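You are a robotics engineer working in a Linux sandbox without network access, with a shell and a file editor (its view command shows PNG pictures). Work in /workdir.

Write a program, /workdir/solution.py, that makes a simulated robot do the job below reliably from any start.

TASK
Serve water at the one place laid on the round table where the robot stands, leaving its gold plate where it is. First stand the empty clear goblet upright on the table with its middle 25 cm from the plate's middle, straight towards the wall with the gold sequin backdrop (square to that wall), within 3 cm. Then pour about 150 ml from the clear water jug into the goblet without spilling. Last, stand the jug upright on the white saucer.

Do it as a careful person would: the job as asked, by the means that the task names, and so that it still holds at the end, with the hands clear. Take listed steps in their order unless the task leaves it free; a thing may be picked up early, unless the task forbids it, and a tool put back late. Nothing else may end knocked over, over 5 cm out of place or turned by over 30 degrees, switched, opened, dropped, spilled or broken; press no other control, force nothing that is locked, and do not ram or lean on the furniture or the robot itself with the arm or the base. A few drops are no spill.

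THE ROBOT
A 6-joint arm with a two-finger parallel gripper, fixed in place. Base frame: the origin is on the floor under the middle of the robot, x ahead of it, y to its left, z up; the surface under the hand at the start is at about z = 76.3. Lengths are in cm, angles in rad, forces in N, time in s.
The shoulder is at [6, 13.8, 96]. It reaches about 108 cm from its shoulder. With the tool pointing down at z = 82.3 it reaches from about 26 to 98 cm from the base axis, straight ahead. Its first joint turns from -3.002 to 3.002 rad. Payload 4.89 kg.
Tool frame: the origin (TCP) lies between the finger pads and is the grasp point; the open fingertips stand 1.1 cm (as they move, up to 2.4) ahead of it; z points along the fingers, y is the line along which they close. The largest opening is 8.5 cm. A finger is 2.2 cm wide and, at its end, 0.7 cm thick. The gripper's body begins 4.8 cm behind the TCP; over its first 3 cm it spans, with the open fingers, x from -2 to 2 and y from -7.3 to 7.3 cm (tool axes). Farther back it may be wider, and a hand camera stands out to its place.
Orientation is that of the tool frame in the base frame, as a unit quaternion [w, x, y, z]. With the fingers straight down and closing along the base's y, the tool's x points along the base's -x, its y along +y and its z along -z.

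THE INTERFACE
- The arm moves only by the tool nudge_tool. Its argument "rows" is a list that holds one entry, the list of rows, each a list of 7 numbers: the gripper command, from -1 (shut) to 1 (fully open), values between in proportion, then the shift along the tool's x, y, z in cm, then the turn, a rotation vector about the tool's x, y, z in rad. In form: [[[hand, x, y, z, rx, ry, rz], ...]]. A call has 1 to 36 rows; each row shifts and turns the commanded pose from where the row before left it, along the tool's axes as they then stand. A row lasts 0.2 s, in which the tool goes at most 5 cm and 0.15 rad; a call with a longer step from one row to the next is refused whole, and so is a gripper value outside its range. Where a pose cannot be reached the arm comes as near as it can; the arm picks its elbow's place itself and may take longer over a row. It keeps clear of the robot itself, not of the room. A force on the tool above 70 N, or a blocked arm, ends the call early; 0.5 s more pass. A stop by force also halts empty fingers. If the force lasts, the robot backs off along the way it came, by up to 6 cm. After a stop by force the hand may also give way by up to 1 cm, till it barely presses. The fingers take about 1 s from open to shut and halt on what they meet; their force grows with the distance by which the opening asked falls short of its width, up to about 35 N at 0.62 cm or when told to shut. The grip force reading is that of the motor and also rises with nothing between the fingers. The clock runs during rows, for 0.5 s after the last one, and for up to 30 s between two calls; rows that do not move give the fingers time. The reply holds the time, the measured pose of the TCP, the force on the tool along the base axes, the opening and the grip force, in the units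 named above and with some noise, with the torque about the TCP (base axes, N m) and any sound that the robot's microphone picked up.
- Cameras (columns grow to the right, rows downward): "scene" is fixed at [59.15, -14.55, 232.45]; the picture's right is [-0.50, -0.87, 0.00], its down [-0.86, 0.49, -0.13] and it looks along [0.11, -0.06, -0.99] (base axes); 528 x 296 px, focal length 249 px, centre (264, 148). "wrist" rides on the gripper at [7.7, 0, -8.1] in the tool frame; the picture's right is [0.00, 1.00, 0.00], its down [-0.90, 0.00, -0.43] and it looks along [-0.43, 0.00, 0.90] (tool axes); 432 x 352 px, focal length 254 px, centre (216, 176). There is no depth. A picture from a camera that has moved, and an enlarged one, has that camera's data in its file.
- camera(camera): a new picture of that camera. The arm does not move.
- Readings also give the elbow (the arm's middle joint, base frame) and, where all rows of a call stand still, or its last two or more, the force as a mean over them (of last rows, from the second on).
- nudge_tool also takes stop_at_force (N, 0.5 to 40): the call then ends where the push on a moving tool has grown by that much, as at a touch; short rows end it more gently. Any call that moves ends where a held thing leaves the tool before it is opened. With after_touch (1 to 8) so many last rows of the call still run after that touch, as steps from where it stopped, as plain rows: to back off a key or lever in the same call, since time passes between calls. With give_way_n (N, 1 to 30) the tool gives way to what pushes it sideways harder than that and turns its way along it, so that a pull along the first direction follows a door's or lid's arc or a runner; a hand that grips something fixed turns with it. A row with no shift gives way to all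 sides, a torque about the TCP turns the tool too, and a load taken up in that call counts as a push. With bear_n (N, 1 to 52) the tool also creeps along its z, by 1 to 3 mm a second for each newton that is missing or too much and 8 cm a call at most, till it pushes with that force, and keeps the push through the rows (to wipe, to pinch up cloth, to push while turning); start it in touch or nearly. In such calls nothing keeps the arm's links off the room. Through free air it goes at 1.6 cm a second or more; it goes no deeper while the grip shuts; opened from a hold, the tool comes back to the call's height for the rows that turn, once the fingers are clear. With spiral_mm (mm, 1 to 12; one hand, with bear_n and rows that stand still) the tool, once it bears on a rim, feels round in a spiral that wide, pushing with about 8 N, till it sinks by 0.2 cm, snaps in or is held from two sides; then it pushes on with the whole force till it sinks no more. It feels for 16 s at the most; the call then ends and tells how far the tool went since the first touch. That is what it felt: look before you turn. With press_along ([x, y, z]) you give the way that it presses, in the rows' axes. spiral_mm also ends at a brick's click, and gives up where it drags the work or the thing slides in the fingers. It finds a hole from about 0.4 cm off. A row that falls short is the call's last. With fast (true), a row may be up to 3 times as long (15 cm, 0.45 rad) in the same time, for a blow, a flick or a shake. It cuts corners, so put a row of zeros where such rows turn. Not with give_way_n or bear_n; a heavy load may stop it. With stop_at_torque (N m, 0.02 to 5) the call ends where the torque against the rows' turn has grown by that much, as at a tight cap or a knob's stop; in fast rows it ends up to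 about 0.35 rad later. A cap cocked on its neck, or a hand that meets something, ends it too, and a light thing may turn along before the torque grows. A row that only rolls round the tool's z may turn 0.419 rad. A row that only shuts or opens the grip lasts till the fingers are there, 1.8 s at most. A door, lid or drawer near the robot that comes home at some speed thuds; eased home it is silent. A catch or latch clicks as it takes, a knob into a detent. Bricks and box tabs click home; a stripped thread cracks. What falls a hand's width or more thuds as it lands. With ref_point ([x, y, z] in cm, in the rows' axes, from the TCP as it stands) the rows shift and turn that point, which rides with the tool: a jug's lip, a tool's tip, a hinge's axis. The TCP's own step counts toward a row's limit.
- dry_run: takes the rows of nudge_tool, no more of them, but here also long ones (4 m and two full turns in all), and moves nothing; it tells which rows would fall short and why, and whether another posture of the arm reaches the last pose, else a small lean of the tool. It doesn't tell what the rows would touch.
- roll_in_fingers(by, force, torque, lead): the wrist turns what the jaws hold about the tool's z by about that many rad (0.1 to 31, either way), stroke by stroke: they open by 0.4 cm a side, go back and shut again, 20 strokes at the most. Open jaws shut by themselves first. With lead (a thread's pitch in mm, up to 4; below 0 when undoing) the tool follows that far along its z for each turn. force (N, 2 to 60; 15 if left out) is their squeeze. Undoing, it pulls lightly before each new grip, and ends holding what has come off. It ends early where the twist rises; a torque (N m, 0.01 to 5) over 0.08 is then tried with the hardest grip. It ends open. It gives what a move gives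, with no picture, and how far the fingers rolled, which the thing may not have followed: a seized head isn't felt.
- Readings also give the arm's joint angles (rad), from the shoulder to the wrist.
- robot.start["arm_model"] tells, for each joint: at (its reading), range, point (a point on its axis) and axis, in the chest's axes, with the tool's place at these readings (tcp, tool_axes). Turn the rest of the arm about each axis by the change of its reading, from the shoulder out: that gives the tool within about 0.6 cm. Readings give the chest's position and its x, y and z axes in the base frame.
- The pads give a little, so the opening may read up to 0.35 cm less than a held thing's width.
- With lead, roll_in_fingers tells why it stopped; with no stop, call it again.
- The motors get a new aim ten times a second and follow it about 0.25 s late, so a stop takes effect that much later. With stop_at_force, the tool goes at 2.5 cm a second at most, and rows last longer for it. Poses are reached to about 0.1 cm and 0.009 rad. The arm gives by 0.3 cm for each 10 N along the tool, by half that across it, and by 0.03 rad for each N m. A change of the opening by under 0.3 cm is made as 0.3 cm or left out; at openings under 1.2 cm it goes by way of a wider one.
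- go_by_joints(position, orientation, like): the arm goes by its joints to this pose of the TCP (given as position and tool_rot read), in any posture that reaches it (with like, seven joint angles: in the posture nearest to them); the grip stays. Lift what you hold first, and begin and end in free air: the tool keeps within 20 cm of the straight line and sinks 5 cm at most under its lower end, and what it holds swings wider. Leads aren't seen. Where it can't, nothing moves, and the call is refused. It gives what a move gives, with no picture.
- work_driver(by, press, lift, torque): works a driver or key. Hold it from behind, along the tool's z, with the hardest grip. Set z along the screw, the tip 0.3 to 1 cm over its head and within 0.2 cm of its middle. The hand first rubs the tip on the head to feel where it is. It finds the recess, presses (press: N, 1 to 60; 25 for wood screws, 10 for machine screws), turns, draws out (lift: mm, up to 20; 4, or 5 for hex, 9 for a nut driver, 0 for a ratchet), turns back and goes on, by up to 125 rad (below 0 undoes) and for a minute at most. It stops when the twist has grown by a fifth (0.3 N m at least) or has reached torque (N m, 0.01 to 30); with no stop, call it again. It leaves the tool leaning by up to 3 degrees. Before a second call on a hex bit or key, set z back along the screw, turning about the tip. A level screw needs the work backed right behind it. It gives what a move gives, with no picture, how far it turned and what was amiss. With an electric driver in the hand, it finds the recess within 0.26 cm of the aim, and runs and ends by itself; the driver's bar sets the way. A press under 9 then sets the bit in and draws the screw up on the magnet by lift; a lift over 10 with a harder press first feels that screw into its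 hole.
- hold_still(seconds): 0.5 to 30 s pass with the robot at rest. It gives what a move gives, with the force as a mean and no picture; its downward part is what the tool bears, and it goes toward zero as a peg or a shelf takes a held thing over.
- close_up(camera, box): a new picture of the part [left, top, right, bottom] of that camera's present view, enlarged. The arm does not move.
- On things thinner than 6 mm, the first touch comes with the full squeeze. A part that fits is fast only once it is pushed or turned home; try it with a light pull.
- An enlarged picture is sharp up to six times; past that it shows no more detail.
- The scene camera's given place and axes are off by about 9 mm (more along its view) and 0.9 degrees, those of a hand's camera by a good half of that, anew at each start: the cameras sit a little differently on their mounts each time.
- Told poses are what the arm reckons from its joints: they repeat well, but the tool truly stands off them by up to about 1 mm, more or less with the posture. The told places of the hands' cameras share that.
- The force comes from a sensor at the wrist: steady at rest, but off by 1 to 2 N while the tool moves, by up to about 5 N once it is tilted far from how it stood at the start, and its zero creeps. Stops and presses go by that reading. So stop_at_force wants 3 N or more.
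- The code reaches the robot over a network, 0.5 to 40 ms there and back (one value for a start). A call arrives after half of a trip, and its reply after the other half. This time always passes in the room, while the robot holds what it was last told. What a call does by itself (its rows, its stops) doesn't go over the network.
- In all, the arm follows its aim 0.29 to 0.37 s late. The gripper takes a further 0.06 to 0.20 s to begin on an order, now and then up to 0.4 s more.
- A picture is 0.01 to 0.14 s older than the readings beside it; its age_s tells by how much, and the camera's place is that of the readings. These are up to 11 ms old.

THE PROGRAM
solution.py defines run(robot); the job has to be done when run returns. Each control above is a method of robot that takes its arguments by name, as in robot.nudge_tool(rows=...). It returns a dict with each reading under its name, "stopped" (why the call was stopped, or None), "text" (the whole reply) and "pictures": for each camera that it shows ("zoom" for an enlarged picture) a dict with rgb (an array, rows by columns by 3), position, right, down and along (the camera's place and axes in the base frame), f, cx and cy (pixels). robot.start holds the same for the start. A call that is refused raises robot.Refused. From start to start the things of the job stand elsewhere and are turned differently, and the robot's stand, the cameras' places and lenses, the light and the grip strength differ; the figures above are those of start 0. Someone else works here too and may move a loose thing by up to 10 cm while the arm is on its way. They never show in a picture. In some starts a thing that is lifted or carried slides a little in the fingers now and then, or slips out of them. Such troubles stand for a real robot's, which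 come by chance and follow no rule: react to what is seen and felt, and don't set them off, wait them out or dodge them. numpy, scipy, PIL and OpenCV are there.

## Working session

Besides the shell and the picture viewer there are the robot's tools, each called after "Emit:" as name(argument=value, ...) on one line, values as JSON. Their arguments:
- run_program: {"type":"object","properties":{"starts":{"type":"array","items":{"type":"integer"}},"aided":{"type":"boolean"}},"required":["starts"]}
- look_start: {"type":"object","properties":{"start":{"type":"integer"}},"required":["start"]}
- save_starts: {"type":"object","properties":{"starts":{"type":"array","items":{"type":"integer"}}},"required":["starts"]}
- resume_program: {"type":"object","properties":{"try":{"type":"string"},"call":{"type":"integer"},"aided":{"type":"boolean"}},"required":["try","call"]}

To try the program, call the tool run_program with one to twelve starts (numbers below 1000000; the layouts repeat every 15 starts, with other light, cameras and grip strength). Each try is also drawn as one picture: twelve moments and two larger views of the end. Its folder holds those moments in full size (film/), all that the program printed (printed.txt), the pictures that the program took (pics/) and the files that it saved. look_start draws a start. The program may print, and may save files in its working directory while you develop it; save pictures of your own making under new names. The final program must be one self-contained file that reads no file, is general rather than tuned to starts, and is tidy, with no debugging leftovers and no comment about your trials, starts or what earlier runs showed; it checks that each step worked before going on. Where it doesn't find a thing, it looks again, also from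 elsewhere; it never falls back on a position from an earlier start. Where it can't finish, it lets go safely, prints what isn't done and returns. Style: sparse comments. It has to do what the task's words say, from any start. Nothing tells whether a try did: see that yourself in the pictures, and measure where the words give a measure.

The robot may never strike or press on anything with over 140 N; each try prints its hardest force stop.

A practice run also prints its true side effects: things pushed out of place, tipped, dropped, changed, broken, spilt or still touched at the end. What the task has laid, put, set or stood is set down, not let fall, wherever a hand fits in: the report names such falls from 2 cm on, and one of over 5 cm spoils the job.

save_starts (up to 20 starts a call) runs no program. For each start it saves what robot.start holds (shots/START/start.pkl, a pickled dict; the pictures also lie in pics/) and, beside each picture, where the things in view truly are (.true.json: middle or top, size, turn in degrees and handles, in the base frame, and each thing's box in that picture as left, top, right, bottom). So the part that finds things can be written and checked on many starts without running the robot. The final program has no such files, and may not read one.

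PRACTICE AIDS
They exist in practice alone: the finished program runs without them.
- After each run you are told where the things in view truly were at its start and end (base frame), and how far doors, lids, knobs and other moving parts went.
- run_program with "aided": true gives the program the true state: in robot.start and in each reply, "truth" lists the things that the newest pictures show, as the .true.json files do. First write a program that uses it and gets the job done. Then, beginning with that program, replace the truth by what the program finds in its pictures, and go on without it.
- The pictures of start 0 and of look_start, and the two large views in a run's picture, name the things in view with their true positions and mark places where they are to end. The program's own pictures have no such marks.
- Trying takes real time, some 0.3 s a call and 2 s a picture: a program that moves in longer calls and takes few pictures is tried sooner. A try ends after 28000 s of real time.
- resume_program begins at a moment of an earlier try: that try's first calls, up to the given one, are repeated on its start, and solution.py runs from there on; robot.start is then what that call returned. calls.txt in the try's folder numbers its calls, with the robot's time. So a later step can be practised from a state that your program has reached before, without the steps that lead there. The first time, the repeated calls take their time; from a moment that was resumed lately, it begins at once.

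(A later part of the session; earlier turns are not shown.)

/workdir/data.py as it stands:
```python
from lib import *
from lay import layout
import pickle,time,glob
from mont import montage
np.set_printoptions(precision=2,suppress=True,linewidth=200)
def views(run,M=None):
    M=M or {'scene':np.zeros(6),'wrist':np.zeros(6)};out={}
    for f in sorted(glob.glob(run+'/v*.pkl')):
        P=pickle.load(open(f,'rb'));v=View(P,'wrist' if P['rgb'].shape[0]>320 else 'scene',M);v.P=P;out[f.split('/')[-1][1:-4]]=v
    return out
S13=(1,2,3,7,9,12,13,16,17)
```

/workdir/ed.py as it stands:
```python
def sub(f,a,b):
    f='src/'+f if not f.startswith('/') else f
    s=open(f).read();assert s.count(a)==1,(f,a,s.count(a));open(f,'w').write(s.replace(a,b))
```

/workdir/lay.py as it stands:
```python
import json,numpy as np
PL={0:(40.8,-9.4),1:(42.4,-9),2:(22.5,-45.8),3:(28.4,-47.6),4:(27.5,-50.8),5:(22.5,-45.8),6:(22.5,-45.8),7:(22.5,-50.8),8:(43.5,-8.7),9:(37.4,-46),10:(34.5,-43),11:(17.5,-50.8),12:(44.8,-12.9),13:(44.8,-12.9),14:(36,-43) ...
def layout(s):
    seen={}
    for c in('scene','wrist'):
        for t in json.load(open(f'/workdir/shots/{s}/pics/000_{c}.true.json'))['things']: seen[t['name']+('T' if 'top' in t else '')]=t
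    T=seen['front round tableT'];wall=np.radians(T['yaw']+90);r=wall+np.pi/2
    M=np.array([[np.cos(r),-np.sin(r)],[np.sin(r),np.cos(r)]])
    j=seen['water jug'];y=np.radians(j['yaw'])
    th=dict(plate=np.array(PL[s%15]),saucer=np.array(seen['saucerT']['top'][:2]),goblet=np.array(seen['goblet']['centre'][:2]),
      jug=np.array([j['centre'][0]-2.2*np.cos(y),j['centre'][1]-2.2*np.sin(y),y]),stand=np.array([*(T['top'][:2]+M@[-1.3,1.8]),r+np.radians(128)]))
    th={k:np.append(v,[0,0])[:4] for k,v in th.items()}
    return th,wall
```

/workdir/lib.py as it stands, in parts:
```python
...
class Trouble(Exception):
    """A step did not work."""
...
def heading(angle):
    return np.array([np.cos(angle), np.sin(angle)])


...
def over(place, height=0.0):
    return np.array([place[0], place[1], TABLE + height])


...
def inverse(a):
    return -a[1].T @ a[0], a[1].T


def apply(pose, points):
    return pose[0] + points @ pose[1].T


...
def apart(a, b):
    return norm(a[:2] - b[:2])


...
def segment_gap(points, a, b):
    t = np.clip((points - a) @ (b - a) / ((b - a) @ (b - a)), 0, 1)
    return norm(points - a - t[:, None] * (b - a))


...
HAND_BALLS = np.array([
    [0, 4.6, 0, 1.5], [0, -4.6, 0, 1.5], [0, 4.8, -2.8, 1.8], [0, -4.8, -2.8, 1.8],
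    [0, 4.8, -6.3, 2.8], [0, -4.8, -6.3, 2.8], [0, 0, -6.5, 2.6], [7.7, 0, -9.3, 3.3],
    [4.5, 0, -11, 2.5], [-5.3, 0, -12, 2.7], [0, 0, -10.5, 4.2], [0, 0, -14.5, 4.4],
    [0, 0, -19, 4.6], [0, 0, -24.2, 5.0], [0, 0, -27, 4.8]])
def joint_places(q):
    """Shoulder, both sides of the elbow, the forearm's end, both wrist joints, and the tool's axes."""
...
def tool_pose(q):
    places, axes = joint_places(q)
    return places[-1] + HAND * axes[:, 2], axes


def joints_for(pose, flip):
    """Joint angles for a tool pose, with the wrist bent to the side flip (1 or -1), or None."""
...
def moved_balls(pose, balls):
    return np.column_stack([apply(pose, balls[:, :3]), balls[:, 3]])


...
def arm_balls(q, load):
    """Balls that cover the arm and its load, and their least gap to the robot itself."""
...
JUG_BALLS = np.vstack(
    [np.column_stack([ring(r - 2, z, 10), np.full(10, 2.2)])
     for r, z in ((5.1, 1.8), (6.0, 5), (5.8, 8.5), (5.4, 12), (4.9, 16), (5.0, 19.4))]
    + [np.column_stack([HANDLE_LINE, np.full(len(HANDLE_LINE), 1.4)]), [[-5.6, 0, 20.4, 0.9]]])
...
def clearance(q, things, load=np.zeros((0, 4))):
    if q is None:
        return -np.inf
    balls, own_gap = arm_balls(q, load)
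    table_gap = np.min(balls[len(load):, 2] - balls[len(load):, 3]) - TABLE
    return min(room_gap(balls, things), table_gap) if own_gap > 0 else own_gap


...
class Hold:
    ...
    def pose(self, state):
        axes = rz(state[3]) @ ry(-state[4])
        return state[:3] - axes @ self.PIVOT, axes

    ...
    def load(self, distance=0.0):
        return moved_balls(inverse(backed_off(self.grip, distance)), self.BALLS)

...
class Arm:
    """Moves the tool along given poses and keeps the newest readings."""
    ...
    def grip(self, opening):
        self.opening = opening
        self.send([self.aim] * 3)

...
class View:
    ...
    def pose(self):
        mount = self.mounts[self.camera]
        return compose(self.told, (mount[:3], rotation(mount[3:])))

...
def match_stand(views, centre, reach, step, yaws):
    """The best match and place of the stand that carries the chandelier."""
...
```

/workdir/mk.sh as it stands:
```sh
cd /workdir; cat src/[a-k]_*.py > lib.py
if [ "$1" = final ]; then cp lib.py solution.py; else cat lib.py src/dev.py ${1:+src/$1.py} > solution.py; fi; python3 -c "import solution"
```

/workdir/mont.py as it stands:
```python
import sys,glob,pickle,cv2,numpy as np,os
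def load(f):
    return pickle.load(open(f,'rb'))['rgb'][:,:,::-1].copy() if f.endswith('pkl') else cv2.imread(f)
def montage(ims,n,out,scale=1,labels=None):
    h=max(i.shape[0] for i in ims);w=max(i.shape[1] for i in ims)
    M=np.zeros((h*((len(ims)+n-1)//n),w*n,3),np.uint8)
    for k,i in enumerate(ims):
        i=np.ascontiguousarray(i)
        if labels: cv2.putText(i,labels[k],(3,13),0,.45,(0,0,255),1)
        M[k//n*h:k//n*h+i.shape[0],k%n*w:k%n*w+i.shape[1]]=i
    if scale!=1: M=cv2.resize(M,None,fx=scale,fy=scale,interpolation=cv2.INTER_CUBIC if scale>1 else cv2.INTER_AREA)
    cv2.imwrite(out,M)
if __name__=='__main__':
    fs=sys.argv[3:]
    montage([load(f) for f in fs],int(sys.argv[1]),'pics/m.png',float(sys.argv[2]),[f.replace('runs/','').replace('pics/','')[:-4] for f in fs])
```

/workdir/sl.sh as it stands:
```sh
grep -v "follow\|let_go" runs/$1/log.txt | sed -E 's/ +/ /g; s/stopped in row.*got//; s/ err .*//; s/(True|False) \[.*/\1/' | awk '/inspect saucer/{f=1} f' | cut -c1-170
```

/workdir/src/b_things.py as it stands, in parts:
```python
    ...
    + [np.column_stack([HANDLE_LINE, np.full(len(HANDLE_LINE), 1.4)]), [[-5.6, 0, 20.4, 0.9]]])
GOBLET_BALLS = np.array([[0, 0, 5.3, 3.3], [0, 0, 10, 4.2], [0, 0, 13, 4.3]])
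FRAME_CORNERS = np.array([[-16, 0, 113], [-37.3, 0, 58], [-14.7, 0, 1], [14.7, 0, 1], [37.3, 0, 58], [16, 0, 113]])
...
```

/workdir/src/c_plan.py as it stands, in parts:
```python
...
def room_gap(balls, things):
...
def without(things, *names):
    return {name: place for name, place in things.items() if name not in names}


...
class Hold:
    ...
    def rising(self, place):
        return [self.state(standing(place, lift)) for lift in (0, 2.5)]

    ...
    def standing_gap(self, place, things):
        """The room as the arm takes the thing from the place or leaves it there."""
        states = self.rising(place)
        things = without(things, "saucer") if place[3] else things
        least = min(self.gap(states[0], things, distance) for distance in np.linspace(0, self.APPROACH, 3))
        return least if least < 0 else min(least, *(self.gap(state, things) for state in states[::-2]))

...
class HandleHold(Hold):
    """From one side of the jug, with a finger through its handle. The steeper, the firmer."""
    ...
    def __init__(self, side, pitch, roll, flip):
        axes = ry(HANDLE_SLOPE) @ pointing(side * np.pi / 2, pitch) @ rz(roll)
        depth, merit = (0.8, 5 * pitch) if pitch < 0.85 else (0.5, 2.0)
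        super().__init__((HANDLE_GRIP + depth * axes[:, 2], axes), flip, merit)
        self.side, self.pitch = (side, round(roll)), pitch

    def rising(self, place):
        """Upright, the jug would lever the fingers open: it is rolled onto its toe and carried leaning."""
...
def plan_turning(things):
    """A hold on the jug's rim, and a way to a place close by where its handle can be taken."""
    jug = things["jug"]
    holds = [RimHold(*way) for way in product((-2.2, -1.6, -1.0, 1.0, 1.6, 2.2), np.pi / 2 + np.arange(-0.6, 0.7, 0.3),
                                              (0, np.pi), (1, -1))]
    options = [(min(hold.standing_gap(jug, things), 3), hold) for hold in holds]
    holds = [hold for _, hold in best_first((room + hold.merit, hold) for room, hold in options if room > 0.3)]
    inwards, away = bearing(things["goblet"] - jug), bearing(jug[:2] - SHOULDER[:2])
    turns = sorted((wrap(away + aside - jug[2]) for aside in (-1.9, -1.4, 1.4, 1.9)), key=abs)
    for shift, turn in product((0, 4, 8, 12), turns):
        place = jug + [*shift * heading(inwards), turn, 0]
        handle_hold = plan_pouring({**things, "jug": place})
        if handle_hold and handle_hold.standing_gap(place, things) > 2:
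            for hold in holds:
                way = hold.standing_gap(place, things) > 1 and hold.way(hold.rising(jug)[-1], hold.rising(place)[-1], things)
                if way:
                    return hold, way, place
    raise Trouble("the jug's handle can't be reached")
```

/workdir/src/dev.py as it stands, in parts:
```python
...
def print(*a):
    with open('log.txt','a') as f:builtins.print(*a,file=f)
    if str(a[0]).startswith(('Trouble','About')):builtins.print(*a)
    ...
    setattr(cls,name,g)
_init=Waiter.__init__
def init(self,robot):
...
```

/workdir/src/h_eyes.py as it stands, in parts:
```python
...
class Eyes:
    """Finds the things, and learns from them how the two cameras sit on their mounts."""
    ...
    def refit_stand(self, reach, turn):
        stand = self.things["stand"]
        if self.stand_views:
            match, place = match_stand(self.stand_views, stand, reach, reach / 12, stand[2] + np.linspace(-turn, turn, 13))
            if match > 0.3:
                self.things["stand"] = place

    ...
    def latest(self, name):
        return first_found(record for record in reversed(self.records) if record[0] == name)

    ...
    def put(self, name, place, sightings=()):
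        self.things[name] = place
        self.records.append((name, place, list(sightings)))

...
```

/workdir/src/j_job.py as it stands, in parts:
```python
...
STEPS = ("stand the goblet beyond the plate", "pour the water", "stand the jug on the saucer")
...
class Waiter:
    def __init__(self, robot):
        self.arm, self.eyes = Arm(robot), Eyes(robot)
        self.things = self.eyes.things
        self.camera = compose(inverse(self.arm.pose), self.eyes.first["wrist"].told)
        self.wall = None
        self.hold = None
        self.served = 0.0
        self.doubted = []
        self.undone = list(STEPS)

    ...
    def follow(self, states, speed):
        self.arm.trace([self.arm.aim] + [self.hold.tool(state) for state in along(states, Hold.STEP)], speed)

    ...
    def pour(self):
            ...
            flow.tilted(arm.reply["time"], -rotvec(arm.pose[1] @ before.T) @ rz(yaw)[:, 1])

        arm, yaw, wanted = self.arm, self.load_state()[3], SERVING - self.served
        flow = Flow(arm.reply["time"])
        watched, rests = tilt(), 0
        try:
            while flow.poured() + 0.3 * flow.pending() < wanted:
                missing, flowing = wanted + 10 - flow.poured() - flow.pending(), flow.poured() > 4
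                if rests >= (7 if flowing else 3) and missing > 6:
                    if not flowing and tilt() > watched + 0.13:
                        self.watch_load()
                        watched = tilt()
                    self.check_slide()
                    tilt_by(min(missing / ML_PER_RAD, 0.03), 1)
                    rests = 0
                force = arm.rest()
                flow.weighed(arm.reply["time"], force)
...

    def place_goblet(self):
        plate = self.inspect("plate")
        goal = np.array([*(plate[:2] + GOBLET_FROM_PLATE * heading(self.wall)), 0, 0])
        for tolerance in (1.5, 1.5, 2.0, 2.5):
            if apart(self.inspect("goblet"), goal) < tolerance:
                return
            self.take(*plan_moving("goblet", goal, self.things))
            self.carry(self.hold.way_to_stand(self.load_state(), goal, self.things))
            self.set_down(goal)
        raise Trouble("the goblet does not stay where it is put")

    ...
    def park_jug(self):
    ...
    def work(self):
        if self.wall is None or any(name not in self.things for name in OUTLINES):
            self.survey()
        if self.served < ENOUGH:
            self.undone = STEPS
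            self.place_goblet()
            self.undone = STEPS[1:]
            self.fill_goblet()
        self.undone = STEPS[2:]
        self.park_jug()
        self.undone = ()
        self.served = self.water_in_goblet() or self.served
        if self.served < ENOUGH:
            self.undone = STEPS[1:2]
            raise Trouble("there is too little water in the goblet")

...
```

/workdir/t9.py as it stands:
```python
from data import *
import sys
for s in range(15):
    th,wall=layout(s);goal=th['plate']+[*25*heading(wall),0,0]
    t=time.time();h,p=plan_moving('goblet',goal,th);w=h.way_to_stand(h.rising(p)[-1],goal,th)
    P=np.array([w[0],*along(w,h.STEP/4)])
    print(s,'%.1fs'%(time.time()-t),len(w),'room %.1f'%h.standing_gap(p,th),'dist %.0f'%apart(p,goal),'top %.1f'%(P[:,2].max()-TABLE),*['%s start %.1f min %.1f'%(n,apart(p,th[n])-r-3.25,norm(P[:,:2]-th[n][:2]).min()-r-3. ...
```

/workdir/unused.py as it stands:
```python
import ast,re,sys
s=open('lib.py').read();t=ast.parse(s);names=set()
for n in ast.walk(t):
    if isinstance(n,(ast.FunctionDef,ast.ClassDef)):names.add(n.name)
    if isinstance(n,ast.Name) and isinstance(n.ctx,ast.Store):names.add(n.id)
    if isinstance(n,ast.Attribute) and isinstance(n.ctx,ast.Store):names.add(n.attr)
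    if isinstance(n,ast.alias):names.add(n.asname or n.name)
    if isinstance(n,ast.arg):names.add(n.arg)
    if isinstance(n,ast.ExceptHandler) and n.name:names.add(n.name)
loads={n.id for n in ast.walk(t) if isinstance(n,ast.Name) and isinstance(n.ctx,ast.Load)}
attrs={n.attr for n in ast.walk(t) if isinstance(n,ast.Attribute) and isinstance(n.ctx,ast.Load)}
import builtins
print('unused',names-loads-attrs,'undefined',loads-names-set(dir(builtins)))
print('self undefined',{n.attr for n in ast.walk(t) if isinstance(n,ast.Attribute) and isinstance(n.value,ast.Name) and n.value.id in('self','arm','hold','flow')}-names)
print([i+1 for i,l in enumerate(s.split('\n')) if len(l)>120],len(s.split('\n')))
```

View /workdir/runs/032_start42/film.png

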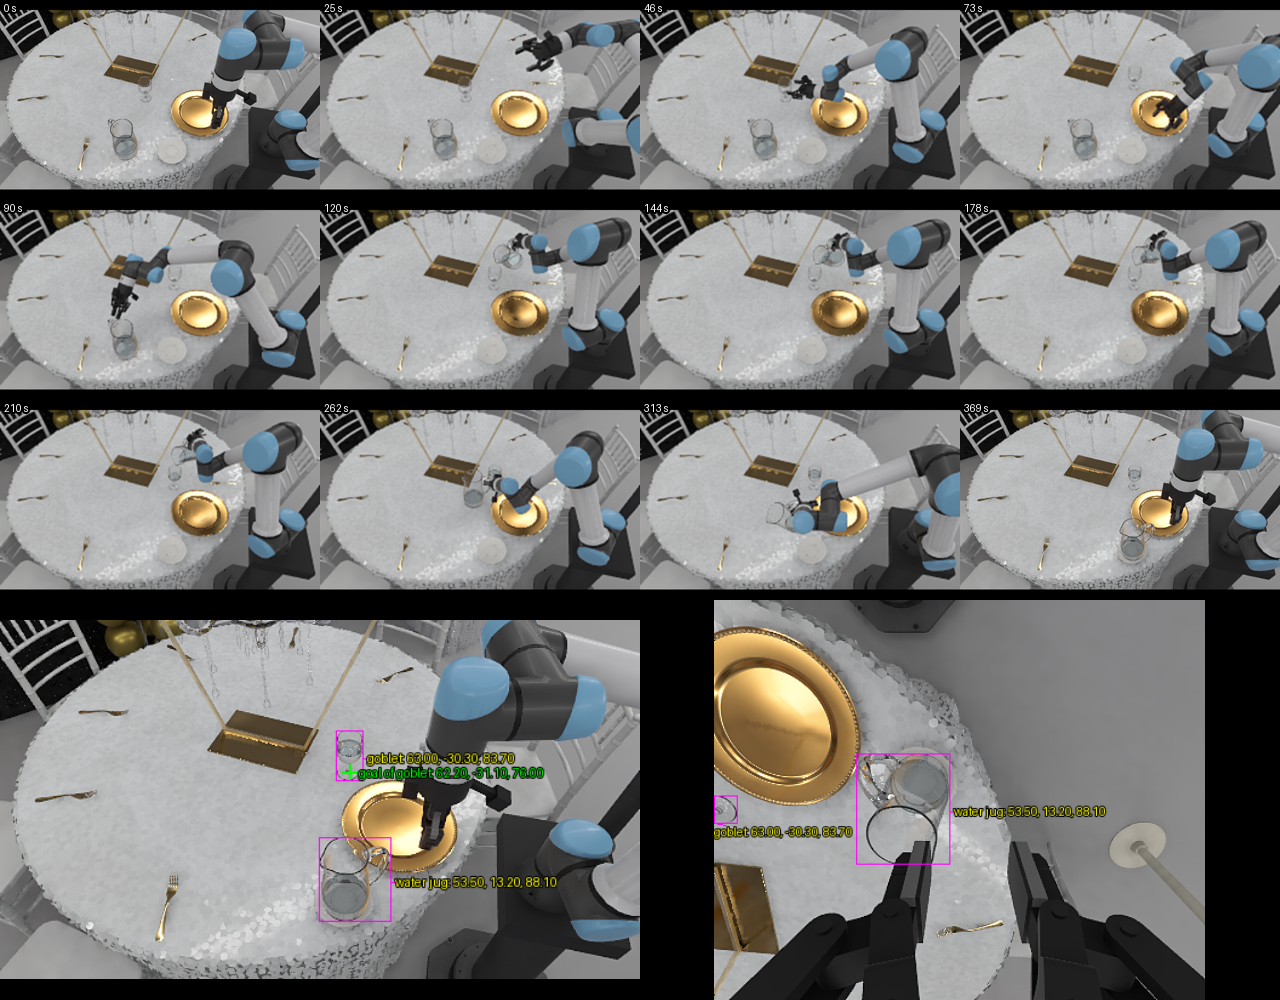

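```bash
cd /workdir && cp -r src src_031 && cat > /tmp/e.py <<'E'
import sys;sys.path.insert(0,'/workdir')
from ed import sub
sub('b_things.py',"GOBLET_BALLS = np.array([[0, 0, 5.3, 3.3],","GOBLET_BALLS = np.array([[0, 0, 1, 3.3], [0, 0, 5.3, 3.3],")
sub('c_plan.py',"        self.side, self.pitch = (side, round(roll)), pitch\n","")
sub('c_plan.py',"""            for hold in holds:
                way = hold.standing_gap(place, things) > 1 and hold.way(hold.rising(jug)[-1], hold.rising(place)[-1], things)
""","""            for hold in (hold for hold in holds if hold.standing_gap(place, things) > 1):
                way = hold.way(hold.rising(jug)[-1], hold.rising(place)[-1], things)
""")
sub('h_eyes.py',"""            match, place = match_stand(self.stand_views, stand, reach, reach / 12, stand[2] + np.linspace(-turn, turn, 13))
""","""            yaws = stand[2] + np.linspace(-turn, turn, 13)
            match, place = match_stand(self.stand_views, stand, reach, reach / 12, yaws)
""")
sub('j_job.py',"(7 if flowing else 3)","(8 if flowing else 5)")
sub('j_job.py',"""    def place_goblet(self):
""","""    def place_goblet(self, tolerances):
""")
sub('j_job.py',"for tolerance in (1.5, 1.5, 2.0, 2.5):","for tolerance in tolerances:")
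sub('j_job.py',"            self.place_goblet()\n","            self.place_goblet(tolerances=(1.5, 1.5, 2.0, 2.3))\n")
sub('j_job.py',"""        self.park_jug()
        self.undone = ()
""","""        self.park_jug()
        self.undone = STEPS[:1]
        self.place_goblet(tolerances=(2.6, 2.6))
        self.undone = ()
""")
sub('j_job.py',"self.undone = list(STEPS)","self.undone = STEPS")
sub('dev.py',"_init=Waiter.__init__","""_hh=HandleHold.__init__
def hh(self,side,pitch,roll,flip):
    _hh(self,side,pitch,roll,flip);self.side,self.pitch=(side,round(roll)),round(pitch,1)
HandleHold.__init__=hh
_init=Waiter.__init__""")
E
python3 /tmp/e.py
cat > src/x10.py <<'E'
# practice faults: noted places are shifted as though the thing had been moved; the goblet is let slip once
_done=set();_R=np.random.default_rng()
def once(k):
    if k in _done:return False
    _done.add(k);return True
def displace(w,name):
    for _ in range(200):
        p=w.things[name]+[*_R.uniform(4,10)*heading(_R.uniform(0,7)),0,0]
        if room_gap(np.array([[*over(p,2),{'goblet':5,'jug':12,'saucer':8}[name]]]),without(w.things,name,w.hold and w.hold.NAME))>0 and apart(p,w.things['stand'])<66:break
    print('FAULT',name,p-w.things[name]);w.eyes.put(name,p)
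_hs=Eyes.has_shown
Eyes.has_shown=lambda s,c,n:_hs(s,c,n) or not s.latest(n)[2]
_ins=Waiter.inspect
def ins(w,name):
    r=_ins(w,name)
    if name in('goblet','jug') and once('i'+name):displace(w,name)
    return w.things[name]
Waiter.inspect=ins
_br=Waiter.bring
def br(w,f,name):
    if name=='goblet' and once('b'+name):displace(w,name)
    return _br(w,f,name)
Waiter.bring=br
_pj=Waiter.park_jug
def pj(w):
    if once('saucer'):displace(w,'saucer')
    _pj(w)
    if once('late'):w.wall+=.16;print('FAULT wall')
Waiter.park_jug=pj
_ca=Waiter.carry
def ca(w,way,speed=1.5):
    if w.hold.NAME=='goblet' and speed==1.5 and once('drop'):
        w.follow([way[0],(way[0]+way[-1])/2],speed);print('FAULT drop');w.arm.grip(8.5);raise Trouble('lost')
    return _ca(w,way,speed)
Waiter.carry=ca
E
sh mk.sh x10 && python3 unused.py && python3 t9.py | cut -c1-50
```

```text
unused {'run', '_'} undefined set()
self undefined set()
[] 1466
0 0.2s 2 room 4.2 dist 17 top 2.5 plate start 15.4
1 0.2s 2 room 4.3 dist 20 top 2.5 plate start 16.4
2 0.2s 2 room 4.0 dist 21 top 2.5 plate start 13.4
3 0.2s 2 room 4.3 dist 20 top 2.5 plate start 15.5
4 0.2s 2 room 4.3 dist 21 top 2.5 plate start 13.4
5 0.2s 2 room 4.3 dist 21 top 2.5 plate start 13.4
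6 0.2s 2 room 4.3 dist 21 top 2.5 plate start 13.4
7 0.2s 2 room 3.8 dist 21 top 2.5 plate start 13.4
8 0.2s 2 room 4.3 dist 19 top 2.5 plate start 15.4
9 0.2s 2 room 4.3 dist 12 top 2.5 plate start 12.9
10 0.2s 2 room 4.2 dist 9 top 2.5 plate start 10.4
11 0.2s 2 room 4.3 dist 21 top 2.5 plate start 13.
12 0.2s 2 room 4.3 dist 20 top 2.5 plate start 13.
13 0.2s 2 room 4.3 dist 20 top 2.5 plate start 13.
14 0.2s 2 room 4.3 dist 13 top 2.5 plate start 11.
```

Emit:
run_program(starts=[1,2,3,9,10,12], aided=true)

```text
start 1: the program ran to its end; ended at 572 s after 400 calls; force stops 0; side effects: none; picture: runs/033_start1/film.png
truly, at the start (base frame, cm): goblet middle [77.8, -17.0, 83.7], turned -135.0 degrees; front round table top [95.5, -38.9, 76.3], turned -135.0 degrees; water jug middle [81.2, 15.3, 86.8], turned 38.0 degrees; saucer top [58.0, 12.7, 76.9], turned -135.0 degrees; charger plate middle [42.4, -9.0, 77.2], turned -135.0 degrees; flat-topped centrepiece stand middle [93.3, -38.6, 133.3], turned -97.0 degrees
truly, at the end (base frame, cm): goblet middle [60.5, -26.3, 83.7], turned -135.0 degrees; front round table top [95.5, -38.9, 76.3], turned -135.0 degrees; water jug middle [75.1, -5.7, 86.8], turned 46.0 degrees; saucer top [59.3, 9.6, 76.9], turned -141.0 degrees; charger plate middle [42.4, -9.0, 77.2], turned -135.0 degrees; flat-topped centrepiece stand middle [93.3, -38.6, 133.3], turned -97.0 degrees; saucer middle [59.3, 9.6, 77.3], turned -141.0 degrees
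truly, parts that move: flat-topped stand chandelier turns from -35 (shut) to 35 (open) degrees: 0 at the start, 0 to 0 on the way, 0 at the end
Trouble: the goblet has been moved
Trouble: lost
Trouble: the jug has been moved
Trouble: the goblet has been moved
Trouble: the saucer has been moved
Trouble: stopped in row 36: the arm was blocked; the commanded pose is now the measured one
About 154 ml served. Not done: stand the jug on the saucer.

start 2: the program ran to its end; ended at 644 s after 422 calls; force stops 0; side effects: none; picture: runs/033_start2/film.png
truly, at the start (base frame, cm): goblet middle [43.0, -72.0, 83.7], turned 180.0 degrees; front round table top [40.0, -100.0, 76.3], turned 180.0 degrees; water jug middle [51.4, -51.9, 86.8], turned 178.0 degrees; saucer top [60.1, -34.1, 76.9], turned -2.0 degrees; charger plate middle [22.5, -45.8, 77.2], turned 180.0 degrees
truly, at the end (base frame, cm): goblet middle [26.9, -70.5, 83.7], turned 165.0 degrees; front round table top [40.0, -100.0, 76.3], turned 180.0 degrees; water jug middle [57.6, -34.9, 88.1], turned -159.0 degrees; saucer top [60.1, -34.1, 76.9], turned -2.0 degrees; charger plate middle [22.5, -45.8, 77.2], turned 180.0 degrees
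truly, parts that move: flat-topped stand chandelier turns from -35 (shut) to 35 (open) degrees: 0 at the start, 0 to 0 on the way, 0 at the end
Trouble: the goblet has been moved
Trouble: lost
Trouble: the jug has been moved
Trouble: the goblet has been moved
Trouble: the saucer has been moved
About 145 ml served.

start 3: the program ran to its end; ended at 691 s after 446 calls; force stops 0; side effects: none; picture: runs/033_start3/film.png
truly, at the start (base frame, cm): goblet middle [48.0, -77.0, 83.7], turned 180.0 degrees; front round table top [45.0, -105.0, 76.3], turned 180.0 degrees; water jug middle [63.9, -58.0, 86.8], turned -171.0 degrees; saucer top [64.0, -40.7, 76.9], turned -88.0 degrees
truly, at the end (base frame, cm): goblet middle [33.0, -72.9, 83.7], turned -142.0 degrees; front round table top [45.0, -105.0, 76.3], turned 180.0 degrees; water jug middle [61.4, -40.8, 88.2], turned -170.0 degrees
truly, parts that move: flat-topped stand chandelier turns from -35 (shut) to 35 (open) degrees: 0 at the start, 0 to 0 on the way, 0 at the end
Trouble: the arm fell short of its aim
Trouble: the arm fell short of its aim
Trouble: lost
Trouble: the jug has been moved
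Trouble: the goblet has been moved
Trouble: the saucer has been moved
About 147 ml served.

start 9: the program ran to its end; ended at 580 s after 407 calls; force stops 0; side effects: none; picture: runs/033_start9/film.png
truly, at the start (base frame, cm): goblet middle [48.0, -77.0, 83.7], turned 180.0 degrees; front round table top [45.0, -105.0, 76.3], turned 180.0 degrees; water jug middle [65.0, -65.4, 86.8], turned -90.0 degrees; saucer top [66.6, -42.4, 76.9], turned -127.0 degrees
truly, at the end (base frame, cm): goblet middle [41.7, -70.7, 83.7], turned 179.0 degrees; front round table top [45.0, -105.0, 76.3], turned 180.0 degrees; water jug middle [65.5, -44.6, 88.1], turned -113.0 degrees
truly, parts that move: flat-topped stand chandelier turns from -35 (shut) to 35 (open) degrees: 0 at the start, 0 to 0 on the way, 0 at the end
Trouble: the goblet has been moved
Trouble: lost
Trouble: the jug has been moved
Trouble: the goblet has been moved
Trouble: the saucer has been moved
About 139 ml served.

start 10: the program ran to its end; ended at 213 s after 135 calls; force stops 0; side effects: jug tipped; jug is still touched; picture: runs/033_start10/film.png
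truly, at the start (base frame, cm): goblet middle [43.0, -72.0, 83.7], turned 180.0 degrees; front round table top [40.0, -100.0, 76.3], turned 180.0 degrees; water jug middle [60.0, -60.4, 86.8], turned -90.0 degrees; saucer top [63.4, -36.4, 76.9], turned 72.0 degrees; charger plate middle [34.5, -43.0, 77.2], turned -180.0 degrees; saucer middle [63.4, -36.4, 77.3], turned 72.0 degrees
truly, at the end (base frame, cm): goblet middle [34.7, -68.1, 83.7], turned -167.0 degrees; front round table top [40.0, -100.0, 76.3], turned 180.0 degrees; water jug middle [12.1, -71.1, 95.9], turned -174.0 degrees; saucer top [63.4, -36.4, 76.9], turned 72.0 degrees; fork middle [-4.8, -56.4, 77.1], turned -33.0 degrees; flat-topped centrepiece stand middle [38.7, -98.2, 133.3], turned -142.0 degrees
truly, parts that move: flat-topped stand chandelier turns from -35 (shut) to 35 (open) degrees: 0 at the start, 0 to 0 on the way, 0 at the end
Trouble: the goblet has been moved
Trouble: lost
Trouble: the jug has been moved
Trouble: the goblet has been moved
Trouble: there is no free spot for the jug
About 0 ml served. Not done: pour the water. Not done: stand the jug on the saucer.

start 12: the program ran to its end; ended at 662 s after 433 calls; force stops 0; side effects: none; picture: runs/033_start12/film.png
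truly, at the start (base frame, cm): goblet middle [77.8, -17.0, 83.7], turned -135.0 degrees; front round table top [95.5, -38.9, 76.3], turned -135.0 degrees; water jug middle [80.2, 17.8, 86.8], turned -33.0 degrees; saucer top [55.6, 14.5, 76.9], turned 123.0 degrees; saucer middle [55.6, 14.5, 77.3], turned 123.0 degrees
truly, at the end (base frame, cm): goblet middle [65.2, -27.3, 83.7], turned -132.0 degrees; front round table top [95.5, -38.9, 76.3], turned -135.0 degrees; water jug middle [55.2, 12.5, 88.0], turned -106.0 degrees; saucer middle [55.8, 14.7, 77.3], turned 124.0 degrees
truly, parts that move: flat-topped stand chandelier turns from -35 (shut) to 35 (open) degrees: 0 at the start, 0 to 0 on the way, 0 at the end
Trouble: the goblet has been moved
Trouble: lost
Trouble: the jug has been moved
Trouble: the goblet has been moved
Trouble: the saucer has been moved
About 149 ml served.
```

```bash
cd /workdir && f(){ grep -v "follow\|let_go" runs/$1/log.txt | sed -E 's/ +/ /g; s/stopped in row.*got//; s/F \[[^]]*\]//' | cut -c1-190; }; echo == 1; f 033_start1 | awk '/pour served/{f=1} f'; grep MOVED runs/033_start1/log.txt;  echo == 3; f 033_start3 | head -24; echo == 10; f 033_start10 | tail -22
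```

```text
== 1
[338 t=456] pour served 154 max tilt 79.7
FAULT saucer [9.94 0.96 0. 0. ]
[341 t=459] watch_load jug w 1.43  slide [-0.17 -0.01 0.23] [-2.8 1.6] tilt 45.9 roll 0.7 ERR [-0.12 -0.05 -0.29] tilt 46 46 yaw 0
[341 t=459] clear_view saucer scene True
Trouble: the saucer has been moved
[346 t=461] watch_load jug w 1.43  slide [-0.16 0. 0.26] [-2.9 1.5] tilt 45.9 roll 0.8 ERR [-0.12 -0.05 -0.3 ] tilt 46 46 yaw 0
[349 t=465] watch_load jug w 1.43  slide [-0.24 -0.01 0.23] [-3.3 1.7] tilt 40.7 roll 0.9 ERR [-0.14 0.05 -0.3 ] tilt 41 41 yaw -1
 stop@ 353  [0.5, -1.1, -9.1] 1.43
[355 t=483] free_hand
[359 t=486] inspect jug [ 76.88 -13.8 0.17 0. ] err [-0.14 0.05 0.71]
[363 t=493] inspect saucer [58.06 12.82 0. 0. ] err [0.06 0.12 0. ]
[367 t=502] seen_in_place jug True True [-0.14 0.05 0.73]
[370 t=505] seen_in_place jug True True [-0.14 0.05 0.73]
!!SLID jug [-0.25 -0.05 0.17] call 373 w 1.43 tilt 43
[375 t=517] watch_load jug w 1.43  slide [-0.12 -0.02 0.22] [-1.1 2. ] tilt 42.4 roll 1.1 ERR [-0.2 0.1 -0.29] tilt 42 43 yaw 1
[375 t=517] take jug (-1, 0) 0.8 1 1.43
[378 t=524] watch_load jug w 1.43  slide [-0.09 -0.03 0.29] [-1.4 2.4] tilt 42.9 roll 0.3 ERR [-0.17 0.01 -0.35] tilt 43 43 yaw 0
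[378 t=524] clear_view saucer scene True
[380 t=524] seen_in_place saucer True True [0.06 0.12 0. ]
[383 t=530] watch_load jug w 1.43  slide [-0.18 -0.06 0.4 ] [-2. 2.2] tilt 40.2 roll 0.5 ERR [-0.19 0.05 -0.47] tilt 40 40 yaw -1
[385 t=530] seen_in_place saucer False False [0.06 0.12 0. ]
!!SLID jug [ 0.26 -0.03 0.35] call 386 w 1.43 tilt 6
 stop@ 386 stopped in row 36: the arm was blocked; the commanded pose is now the measured one [-0.2, -1.3, -10.4] 1.43
 extra@ 386 {'the forearm leant on something, up to 153 N': '', 'hardest press of base, trunk or arm so far': '142 N', 'stops so far': 1}
Trouble: stopped in row 36: the arm was blocked; the commanded pose is now the measured one
 stop@ 387 the arm was blocked; the commanded pose is now the measured one [-0.2, -1.6, -9.7] 1.43
 extra@ 387 {'the forearm leant on something, up to 126 N': '', 'hardest press of base, trunk or arm so far': '142 N', 'stops so far': 2}
 extra@ 388 {'the forearm leant on something, up to 5 N': '', 'hardest press of base, trunk or arm so far': '142 N', 'stops so far': 2}
[389 t=540] watch_load jug w 1.43  slide [-0.21 -0.15 0.59] [-1.1 1.3] tilt 6.2 roll -5.4 ERR [-0.22 -0.17 -0.28] tilt 8 9 yaw -1
!!MOVED saucer [58.2, 11.9, 77.3] -144.0 [59.3, 9.6, 77.3] -141.0 0 call 390
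 extra@ 390 {'the forearm leant on something, up to 6 N': '', 'hardest press of base, trunk or arm so far': '142 N', 'stops so far': 2}
 extra@ 391 {'hardest press of base, trunk or arm so far': '142 N', 'stops so far': 2}
[392 t=547] watch_load jug w 1.43  slide [-0.11 -0.06 0.4 ] [-2.9 2.4] tilt 43.6 roll 0.1 ERR [-0.17 -0. -0.27] tilt 44 44 yaw 1
 extra@ 393 {'hardest press of base, trunk or arm so far': '142 N', 'stops so far': 2}
 extra@ 394 {'hardest press of base, trunk or arm so far': '142 N', 'stops so far': 2}
 extra@ 395 {'hardest press of base, trunk or arm so far': '142 N', 'stops so far': 2}
 stop@ 396  [-0.4, -1.6, -9.1] 1.43
 extra@ 396 {'hardest press of base, trunk or arm so far': '142 N', 'stops so far': 2}
 extra@ 397 {'hardest press of base, trunk or arm so far': '142 N', 'stops so far': 2}
 extra@ 398 {'hardest press of base, trunk or arm so far': '142 N', 'stops so far': 2}
[398 t=564] free_hand
 extra@ 399 {'hardest press of base, trunk or arm so far': '142 N', 'stops so far': 2}
 extra@ 400 {'hardest press of base, trunk or arm so far': '142 N', 'stops so far': 2}
About 154 ml served. Not done: stand the jug on the saucer.
!!MOVED saucer [58.2, 11.9, 77.3] -144.0 [59.3, 9.6, 77.3] -141.0 0 call 390
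== 3
[2 t=7] swing [-0.89 -0.17 1.63 -0.09 -0.26 -0.37] [ 0. -0. 0. 0.01 -0. 0.01] [ 0.01 -0.03 -0.04]
[12 t=19] survey -89.3 [ 28.5 -47.59 0. 0. ] [ 64.14 -40.7 0. 0. ] [ 0.15 -0.08 0. ] [ 0.38 -0.02 -0.95]
[16 t=27] inspect plate [ 28.29 -47.64 0. 0. ] err [ 28.29 -47.64 0. 0. ]
[20 t=32] inspect goblet [ 47.88 -77.11 0. 0. ] err [-0.12 -0.11 0. ]
FAULT goblet [7.83 6.06 0. 0. ]
!!MOVED goblet [48.0, -77.0, 83.7] 180.0 [47.1, -77.5, 83.9] -177.0 6 call 22
[22 t=38] swing [-1.53 0.92 1.38 2.32 0.25 1.59] [-0. -0.02 0.01 0.05 0.01 0. ] [-0.28 -0.17 1.55]
[26 t=40] seen_in_place goblet False False [8.71 6.15 0. ]
Trouble: the arm fell short of its aim
Trouble: the arm fell short of its aim
[32 t=52] inspect plate [ 28.42 -47.68 0. 0. ] err [ 28.42 -47.68 0. 0. ]
[36 t=61] inspect goblet [ 48. -77.35 0. 0. ] err [-0. -0.05 0. ]
[38 t=66] swing [-1.3 0.56 1.46 1.11 -0.26 1.06] [-0. 0. -0. -0.01 0.01 -0. ] [-0. 0.03 -0. ]
[42 t=71] seen_in_place goblet True True [-0. -0.05 0. ]
[45 t=75] seen_in_place goblet True True [-0. -0.05 0. ]
[49 t=83] watch_load goblet w 7.81  slide [0. 0. 0.] [0. 0.] tilt 0.0 roll 0.1 ERR [-0.07 0.08 0.02] tilt 0 0 yaw 112
[49 t=83] take goblet -1 7.81
FAULT drop
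!!SLID goblet [-2.42 -0.09 0.2 ] call 51 w 8.53 tilt 0
Trouble: lost
[54 t=92] free_hand
[58 t=97] inspect plate [ 28.41 -47.68 0. 0. ] err [ 28.41 -47.68 0. 0. ]
[62 t=102] inspect goblet [ 38.34 -74.63 0. 0. ] err [ 0.04 -0.13 0. ]
[66 t=106] seen_in_place goblet True True [ 0.04 -0.13 0. ]
== 10
[81 t=121] inspect goblet [ 34.68 -68.02 0. 0. ] err [-0.02 0.08 0. ]
[85 t=126] inspect saucer [ 63.36 -36.34 0. 0. ] err [-0.04 0.06 0. ]
[89 t=131] inspect jug [ 60. -57.96 -1.57 0. ] err [-0. 0.24 -0.11]
FAULT jug [ 1.2 -4.99 0. 0. ]
[91 t=138] swing [-1.27 0.51 1.24 0.51 0.26 -1.23] [ 0. -0. 0.01 0.01 0. 0.01] [ 0.01 0.05 -0.01]
Trouble: the jug has been moved
[100 t=150] inspect plate [ 34.45 -42.92 0. 0. ] err [ 34.45 -42.92 0. 0. ]
[104 t=155] inspect goblet [ 34.66 -68.09 0. 0. ] err [-0.04 0.01 0. ]
[108 t=161] inspect saucer [ 63.34 -36.39 0. 0. ] err [-0.06 0.01 0. ]
[112 t=166] inspect jug [ 59.94 -58.02 -1.54 0. ] err [-0.06 0.18 1.71]
[117 t=182] seen_in_place jug True True [-0.06 0.18 1.71]
[120 t=185] seen_in_place jug True True [-0.06 0.18 1.71]
!!SLID jug [-0.8 0.14 -0.24] call 123 w 1.52 tilt 44
[125 t=197] watch_load jug w 1.52  slide [-0.14 0.06 -0.06] [2.7 3.2] tilt 43.3 roll -3.3 ERR [-0.02 0.22 0.01] tilt 43 44 yaw -2
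[125 t=197] take jug (1, 0) 0.6 1 1.52
FAULT goblet [-8.53 -1.48 0. 0. ]
[129 t=209] watch_load jug w 1.52  slide [-0.43 0.17 0.06] [2.2 3.9] tilt 46.1 roll 0.9 ERR [-0.05 -0.13 -0.27] tilt 46 46 yaw 1
[129 t=209] clear_view goblet scene True
Trouble: the goblet has been moved
[135 t=213] watch_load jug w 1.52  slide [-0.63 0.24 0.31] [2.3 3.6] tilt 45.5 roll 0.5 ERR [-0.13 -0.27 -0.52] tilt 46 46 yaw 0
Trouble: there is no free spot for the jug
About 0 ml served. Not done: pour the water. Not done: stand the jug on the saucer.
```

View /workdir/runs/033_start1/film.png

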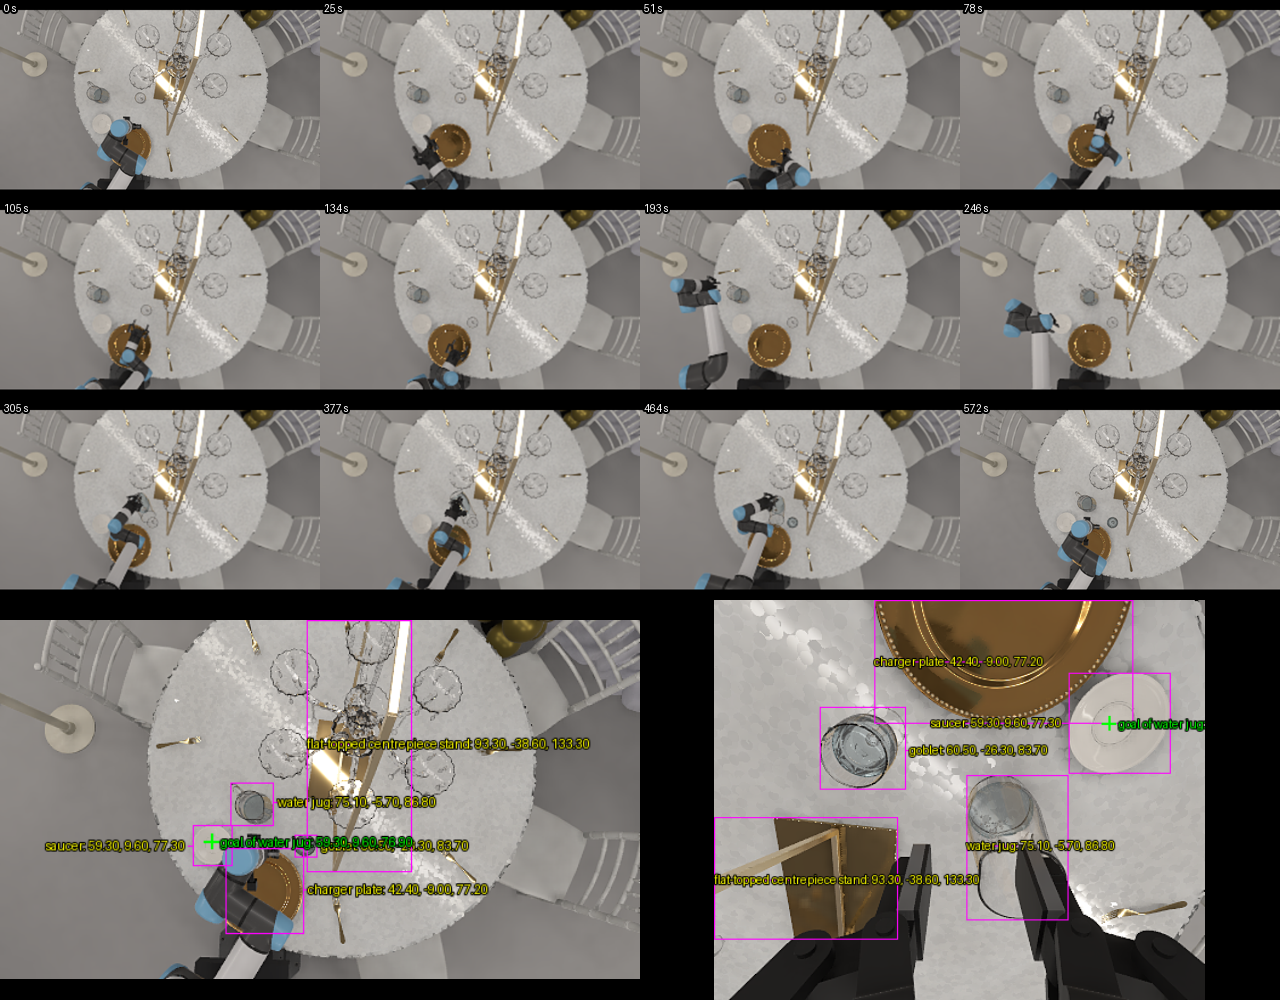

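```bash
cd /workdir && cat > src/x11.py <<'E'
def run(robot):
    a=Arm(robot)
    builtins.print(a.joints,a.pose[0],robot.start['elbow'],robot.start['text'][:900])
    builtins.print(np.array(joint_places(a.joints)[0]))
    robot.camera(camera='scene');robot.hold_still(seconds=.5)
E
sh mk.sh x11; python3 - <<'E'
from data import *
for f in sorted(glob.glob('runs/033_start1/v38[3-9]*scene*pkl')):
    P=pickle.load(open(f,'rb'));q=joints_for(P['tool'],1);print(f,P['tool'][0],q,q is not None and (clearance(q,without(P['things'],'jug')),arm_balls(q,np.zeros((0,4)))[1]))
E
```

```text
runs/033_start1/v383_scene_watch_load-jug.pkl [ 57.62  11.89 100.31] [ 0.18  0.1   2.29  3.13  2.05 -2.22] (np.float64(19.009269649837705), np.float64(5.232757655298319))
runs/033_start1/v385_scene_seen_in_place-saucer.pkl [ 57.62  11.89 100.31] [ 0.18  0.1   2.29  3.13  2.05 -2.22] (np.float64(19.009269649837705), np.float64(5.232757655298319))
runs/033_start1/v389_scene_watch_load-jug.pkl [65.56 18.91 89.6 ] [ 0.38  0.56  1.84  2.62  2.4  -2.2 ] (np.float64(10.63750044393819), np.float64(2.5997103291475456))
```

Emit:
resume_program(try="033_start1", call=386, aided=true)

```text
start 1: the program ran to its end; ended at 539 s after 2 calls; force stops 0; side effects: jug is still touched; picture: runs/034_start1/film.png
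truly, at the start (base frame, cm): goblet middle [77.8, -17.0, 83.7], turned -135.0 degrees; front round table top [95.5, -38.9, 76.3], turned -135.0 degrees; water jug middle [81.2, 15.3, 86.8], turned 38.0 degrees; saucer top [58.0, 12.7, 76.9], turned -135.0 degrees; charger plate middle [42.4, -9.0, 77.2], turned -135.0 degrees; flat-topped centrepiece stand middle [93.3, -38.6, 133.3], turned -97.0 degrees
truly, at the end (base frame, cm): goblet middle [60.5, -26.3, 83.7], turned -135.0 degrees; front round table top [95.5, -38.9, 76.3], turned -135.0 degrees; water jug middle [60.4, 13.9, 88.5], turned 46.0 degrees; saucer middle [58.3, 11.9, 77.3], turned -143.0 degrees; fork middle [98.9, 25.6, 77.1], turned -79.0 degrees; charger plate middle [42.4, -9.0, 77.2], turned -135.0 degrees
truly, parts that move: flat-topped stand chandelier turns from -35 (shut) to 35 (open) degrees: 0 at the start, 0 to 0 on the way, 0 at the end
[ 0.38  0.56  1.82  2.54  2.41 -2.17] [65.29 18.85 88.98] [26.81, 9.1, 131.91] time: 538.3
position: [65.29, 18.85, 88.98]
tool_rot: [0.273, 0.863, -0.292, 0.309]
wrist_force: [-0.2, -1.3, -10.4]
ft_torque: [0.64, -0.68, 0.16]
gripper_width: 1.43
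gripper_force: 38.5
joint angles: [0.382, 0.564, 0.0, 1.82, 2.539, 2.41, -2.175]
elbow: [26.81, 9.1, 131.91]
joints allow a turn about the tool's z of: [5.236, -0.873]
the forearm leant on something, up to 153 N
chest position: [0.02, -0.01, 95.98]
chest axes: [[1.0, -0.0001, -0.0002], [0.0001, 1.0, -0.0001], [0.0002, 0.0001, 1.0]]
hardest press of base, trunk or arm so far: 142 N
stops so far: 1
stopped in row 36: the arm was blocked; the commanded pose is now the measured one
[[  0.86  12.81  96.  ]
 [ 21.94  21.27 131.92]
 [ 27.08   8.47 131.92]
 [ 52.08  18.51 103.44]
 [ 47.08  30.94 103.44]
 [ 56.25  34.63 104.98]]
```

View /workdir/runs/034_start1/film.png

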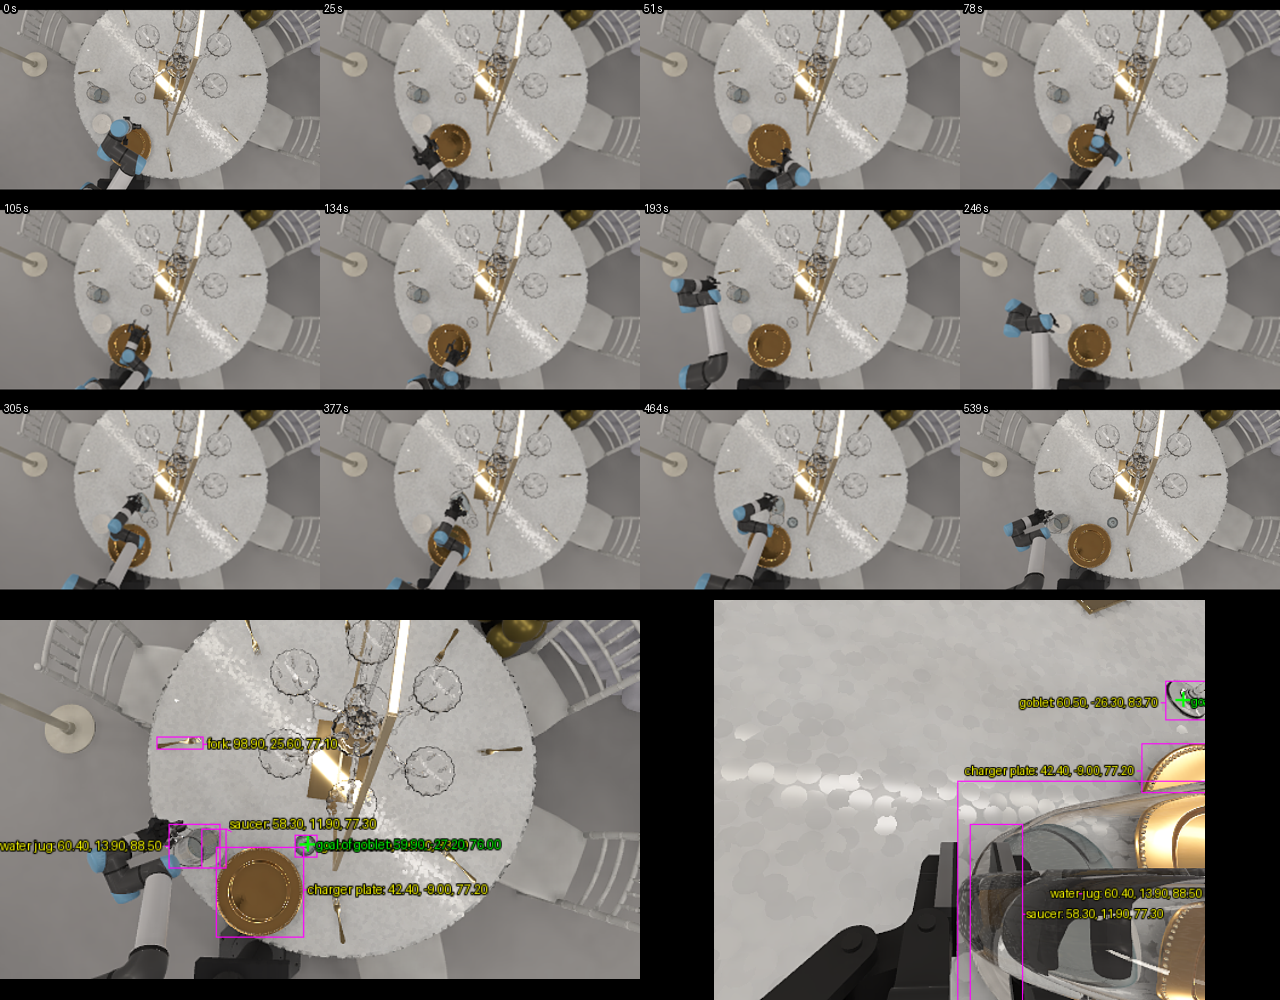

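```bash
cd /workdir && ls runs/034_start1/film runs/034_start1/pics; python3 - <<'E'
from data import *
for q in ([0.382, 0.564, 1.82, 2.539, 2.41, -2.175],[ 0.38,0.56,1.84,2.62,2.4,-2.2 ]):
  q=np.array(q);(sh,up,el,end,bend,wr),ax=joint_places(q);T=tool_pose(q)
  P=pickle.load(open('runs/033_start1/v389_scene_watch_load-jug.pkl','rb'))
  load=moved_balls(inverse(P['grip']),JUG_BALLS)
  for n,B in(('load',moved_balls(T,load)),('hand',moved_balls(T,HAND_BALLS))):
    g=segment_gap(B[:,:3],1.25*end-.25*bend,bend)-B[:,3]-5;print(n,'wrist',g.min().round(2),g.argmin(),g if n=='hand' else B[g.argmin()])
    g=segment_gap(B[:,:3],el,end)-B[:,3]-4.6;print(n,'fore',g.min().round(2),g.argmin(),g if n=='hand' else '')
  print('end,bend in tool',apply(inverse(T),np.array([end,bend,el])))
E
grep -l leant runs/*/log.txt runs/*/printed.txt; grep -h leant runs/0[23]*/log.txt | cut -c1-120
```

```text
runs/034_start1/film:
00_0s.png
01_25s.png
02_51s.png
03_78s.png
04_105s.png
05_134s.png
06_193s.png
07_246s.png
08_305s.png
09_377s.png
10_464s.png
11_539s.png

runs/034_start1/pics:
431_scene.json
431_scene.png
load wrist -0.04 53 [54.63 13.64 96.62  2.2 ]
load fore 1.73 52 
hand wrist 0.0 13 [ 9.31 16.26  6.91 14.67  3.83 11.95  7.89  7.    6.44  5.67  4.36  2.52  0.99  0.    0.58]
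hand fore 4.36 4 [10.67 16.84  7.95 15.09  4.36 12.45  8.29  7.52  6.89  7.9   5.13  4.42  5.04  7.12  9.13]
end,bend in tool [[  1.69  13.32 -14.23]
 [ -5.68   8.23 -24.2 ]
 [  8.84  45.25 -35.8 ]]
load wrist -0.02 53 [54.72 13.45 96.38  2.2 ]
load fore 1.82 52 
hand wrist -0.0 13 [ 9.43 16.41  7.03 14.79  3.93 12.04  7.99  7.23  6.6   5.62  4.42  2.56  1.   -0.    0.58]
hand fore 4.45 4 [10.77 16.95  8.05 15.2   4.45 12.55  8.39  7.73  7.05  7.88  5.22  4.49  5.08  7.12  9.11]
end,bend in tool [[  1.43  13.41 -14.32]
 [ -5.89   8.08 -24.2 ]
 [ 10.2   43.95 -37.28]]
runs/016_start6/log.txt
runs/033_start1/log.txt
runs/034_start1/printed.txt
   extra@ 386 {'the forearm leant on something, up to 153 N': '', 'hardest press of base, trunk or arm so far': '142 N',
   extra@ 387 {'the forearm leant on something, up to 126 N': '', 'hardest press of base, trunk or arm so far': '142 N',
   extra@ 388 {'the forearm leant on something, up to 5 N': '', 'hardest press of base, trunk or arm so far': '142 N', '
   extra@ 390 {'the forearm leant on something, up to 6 N': '', 'hardest press of base, trunk or arm so far': '142 N', '
```

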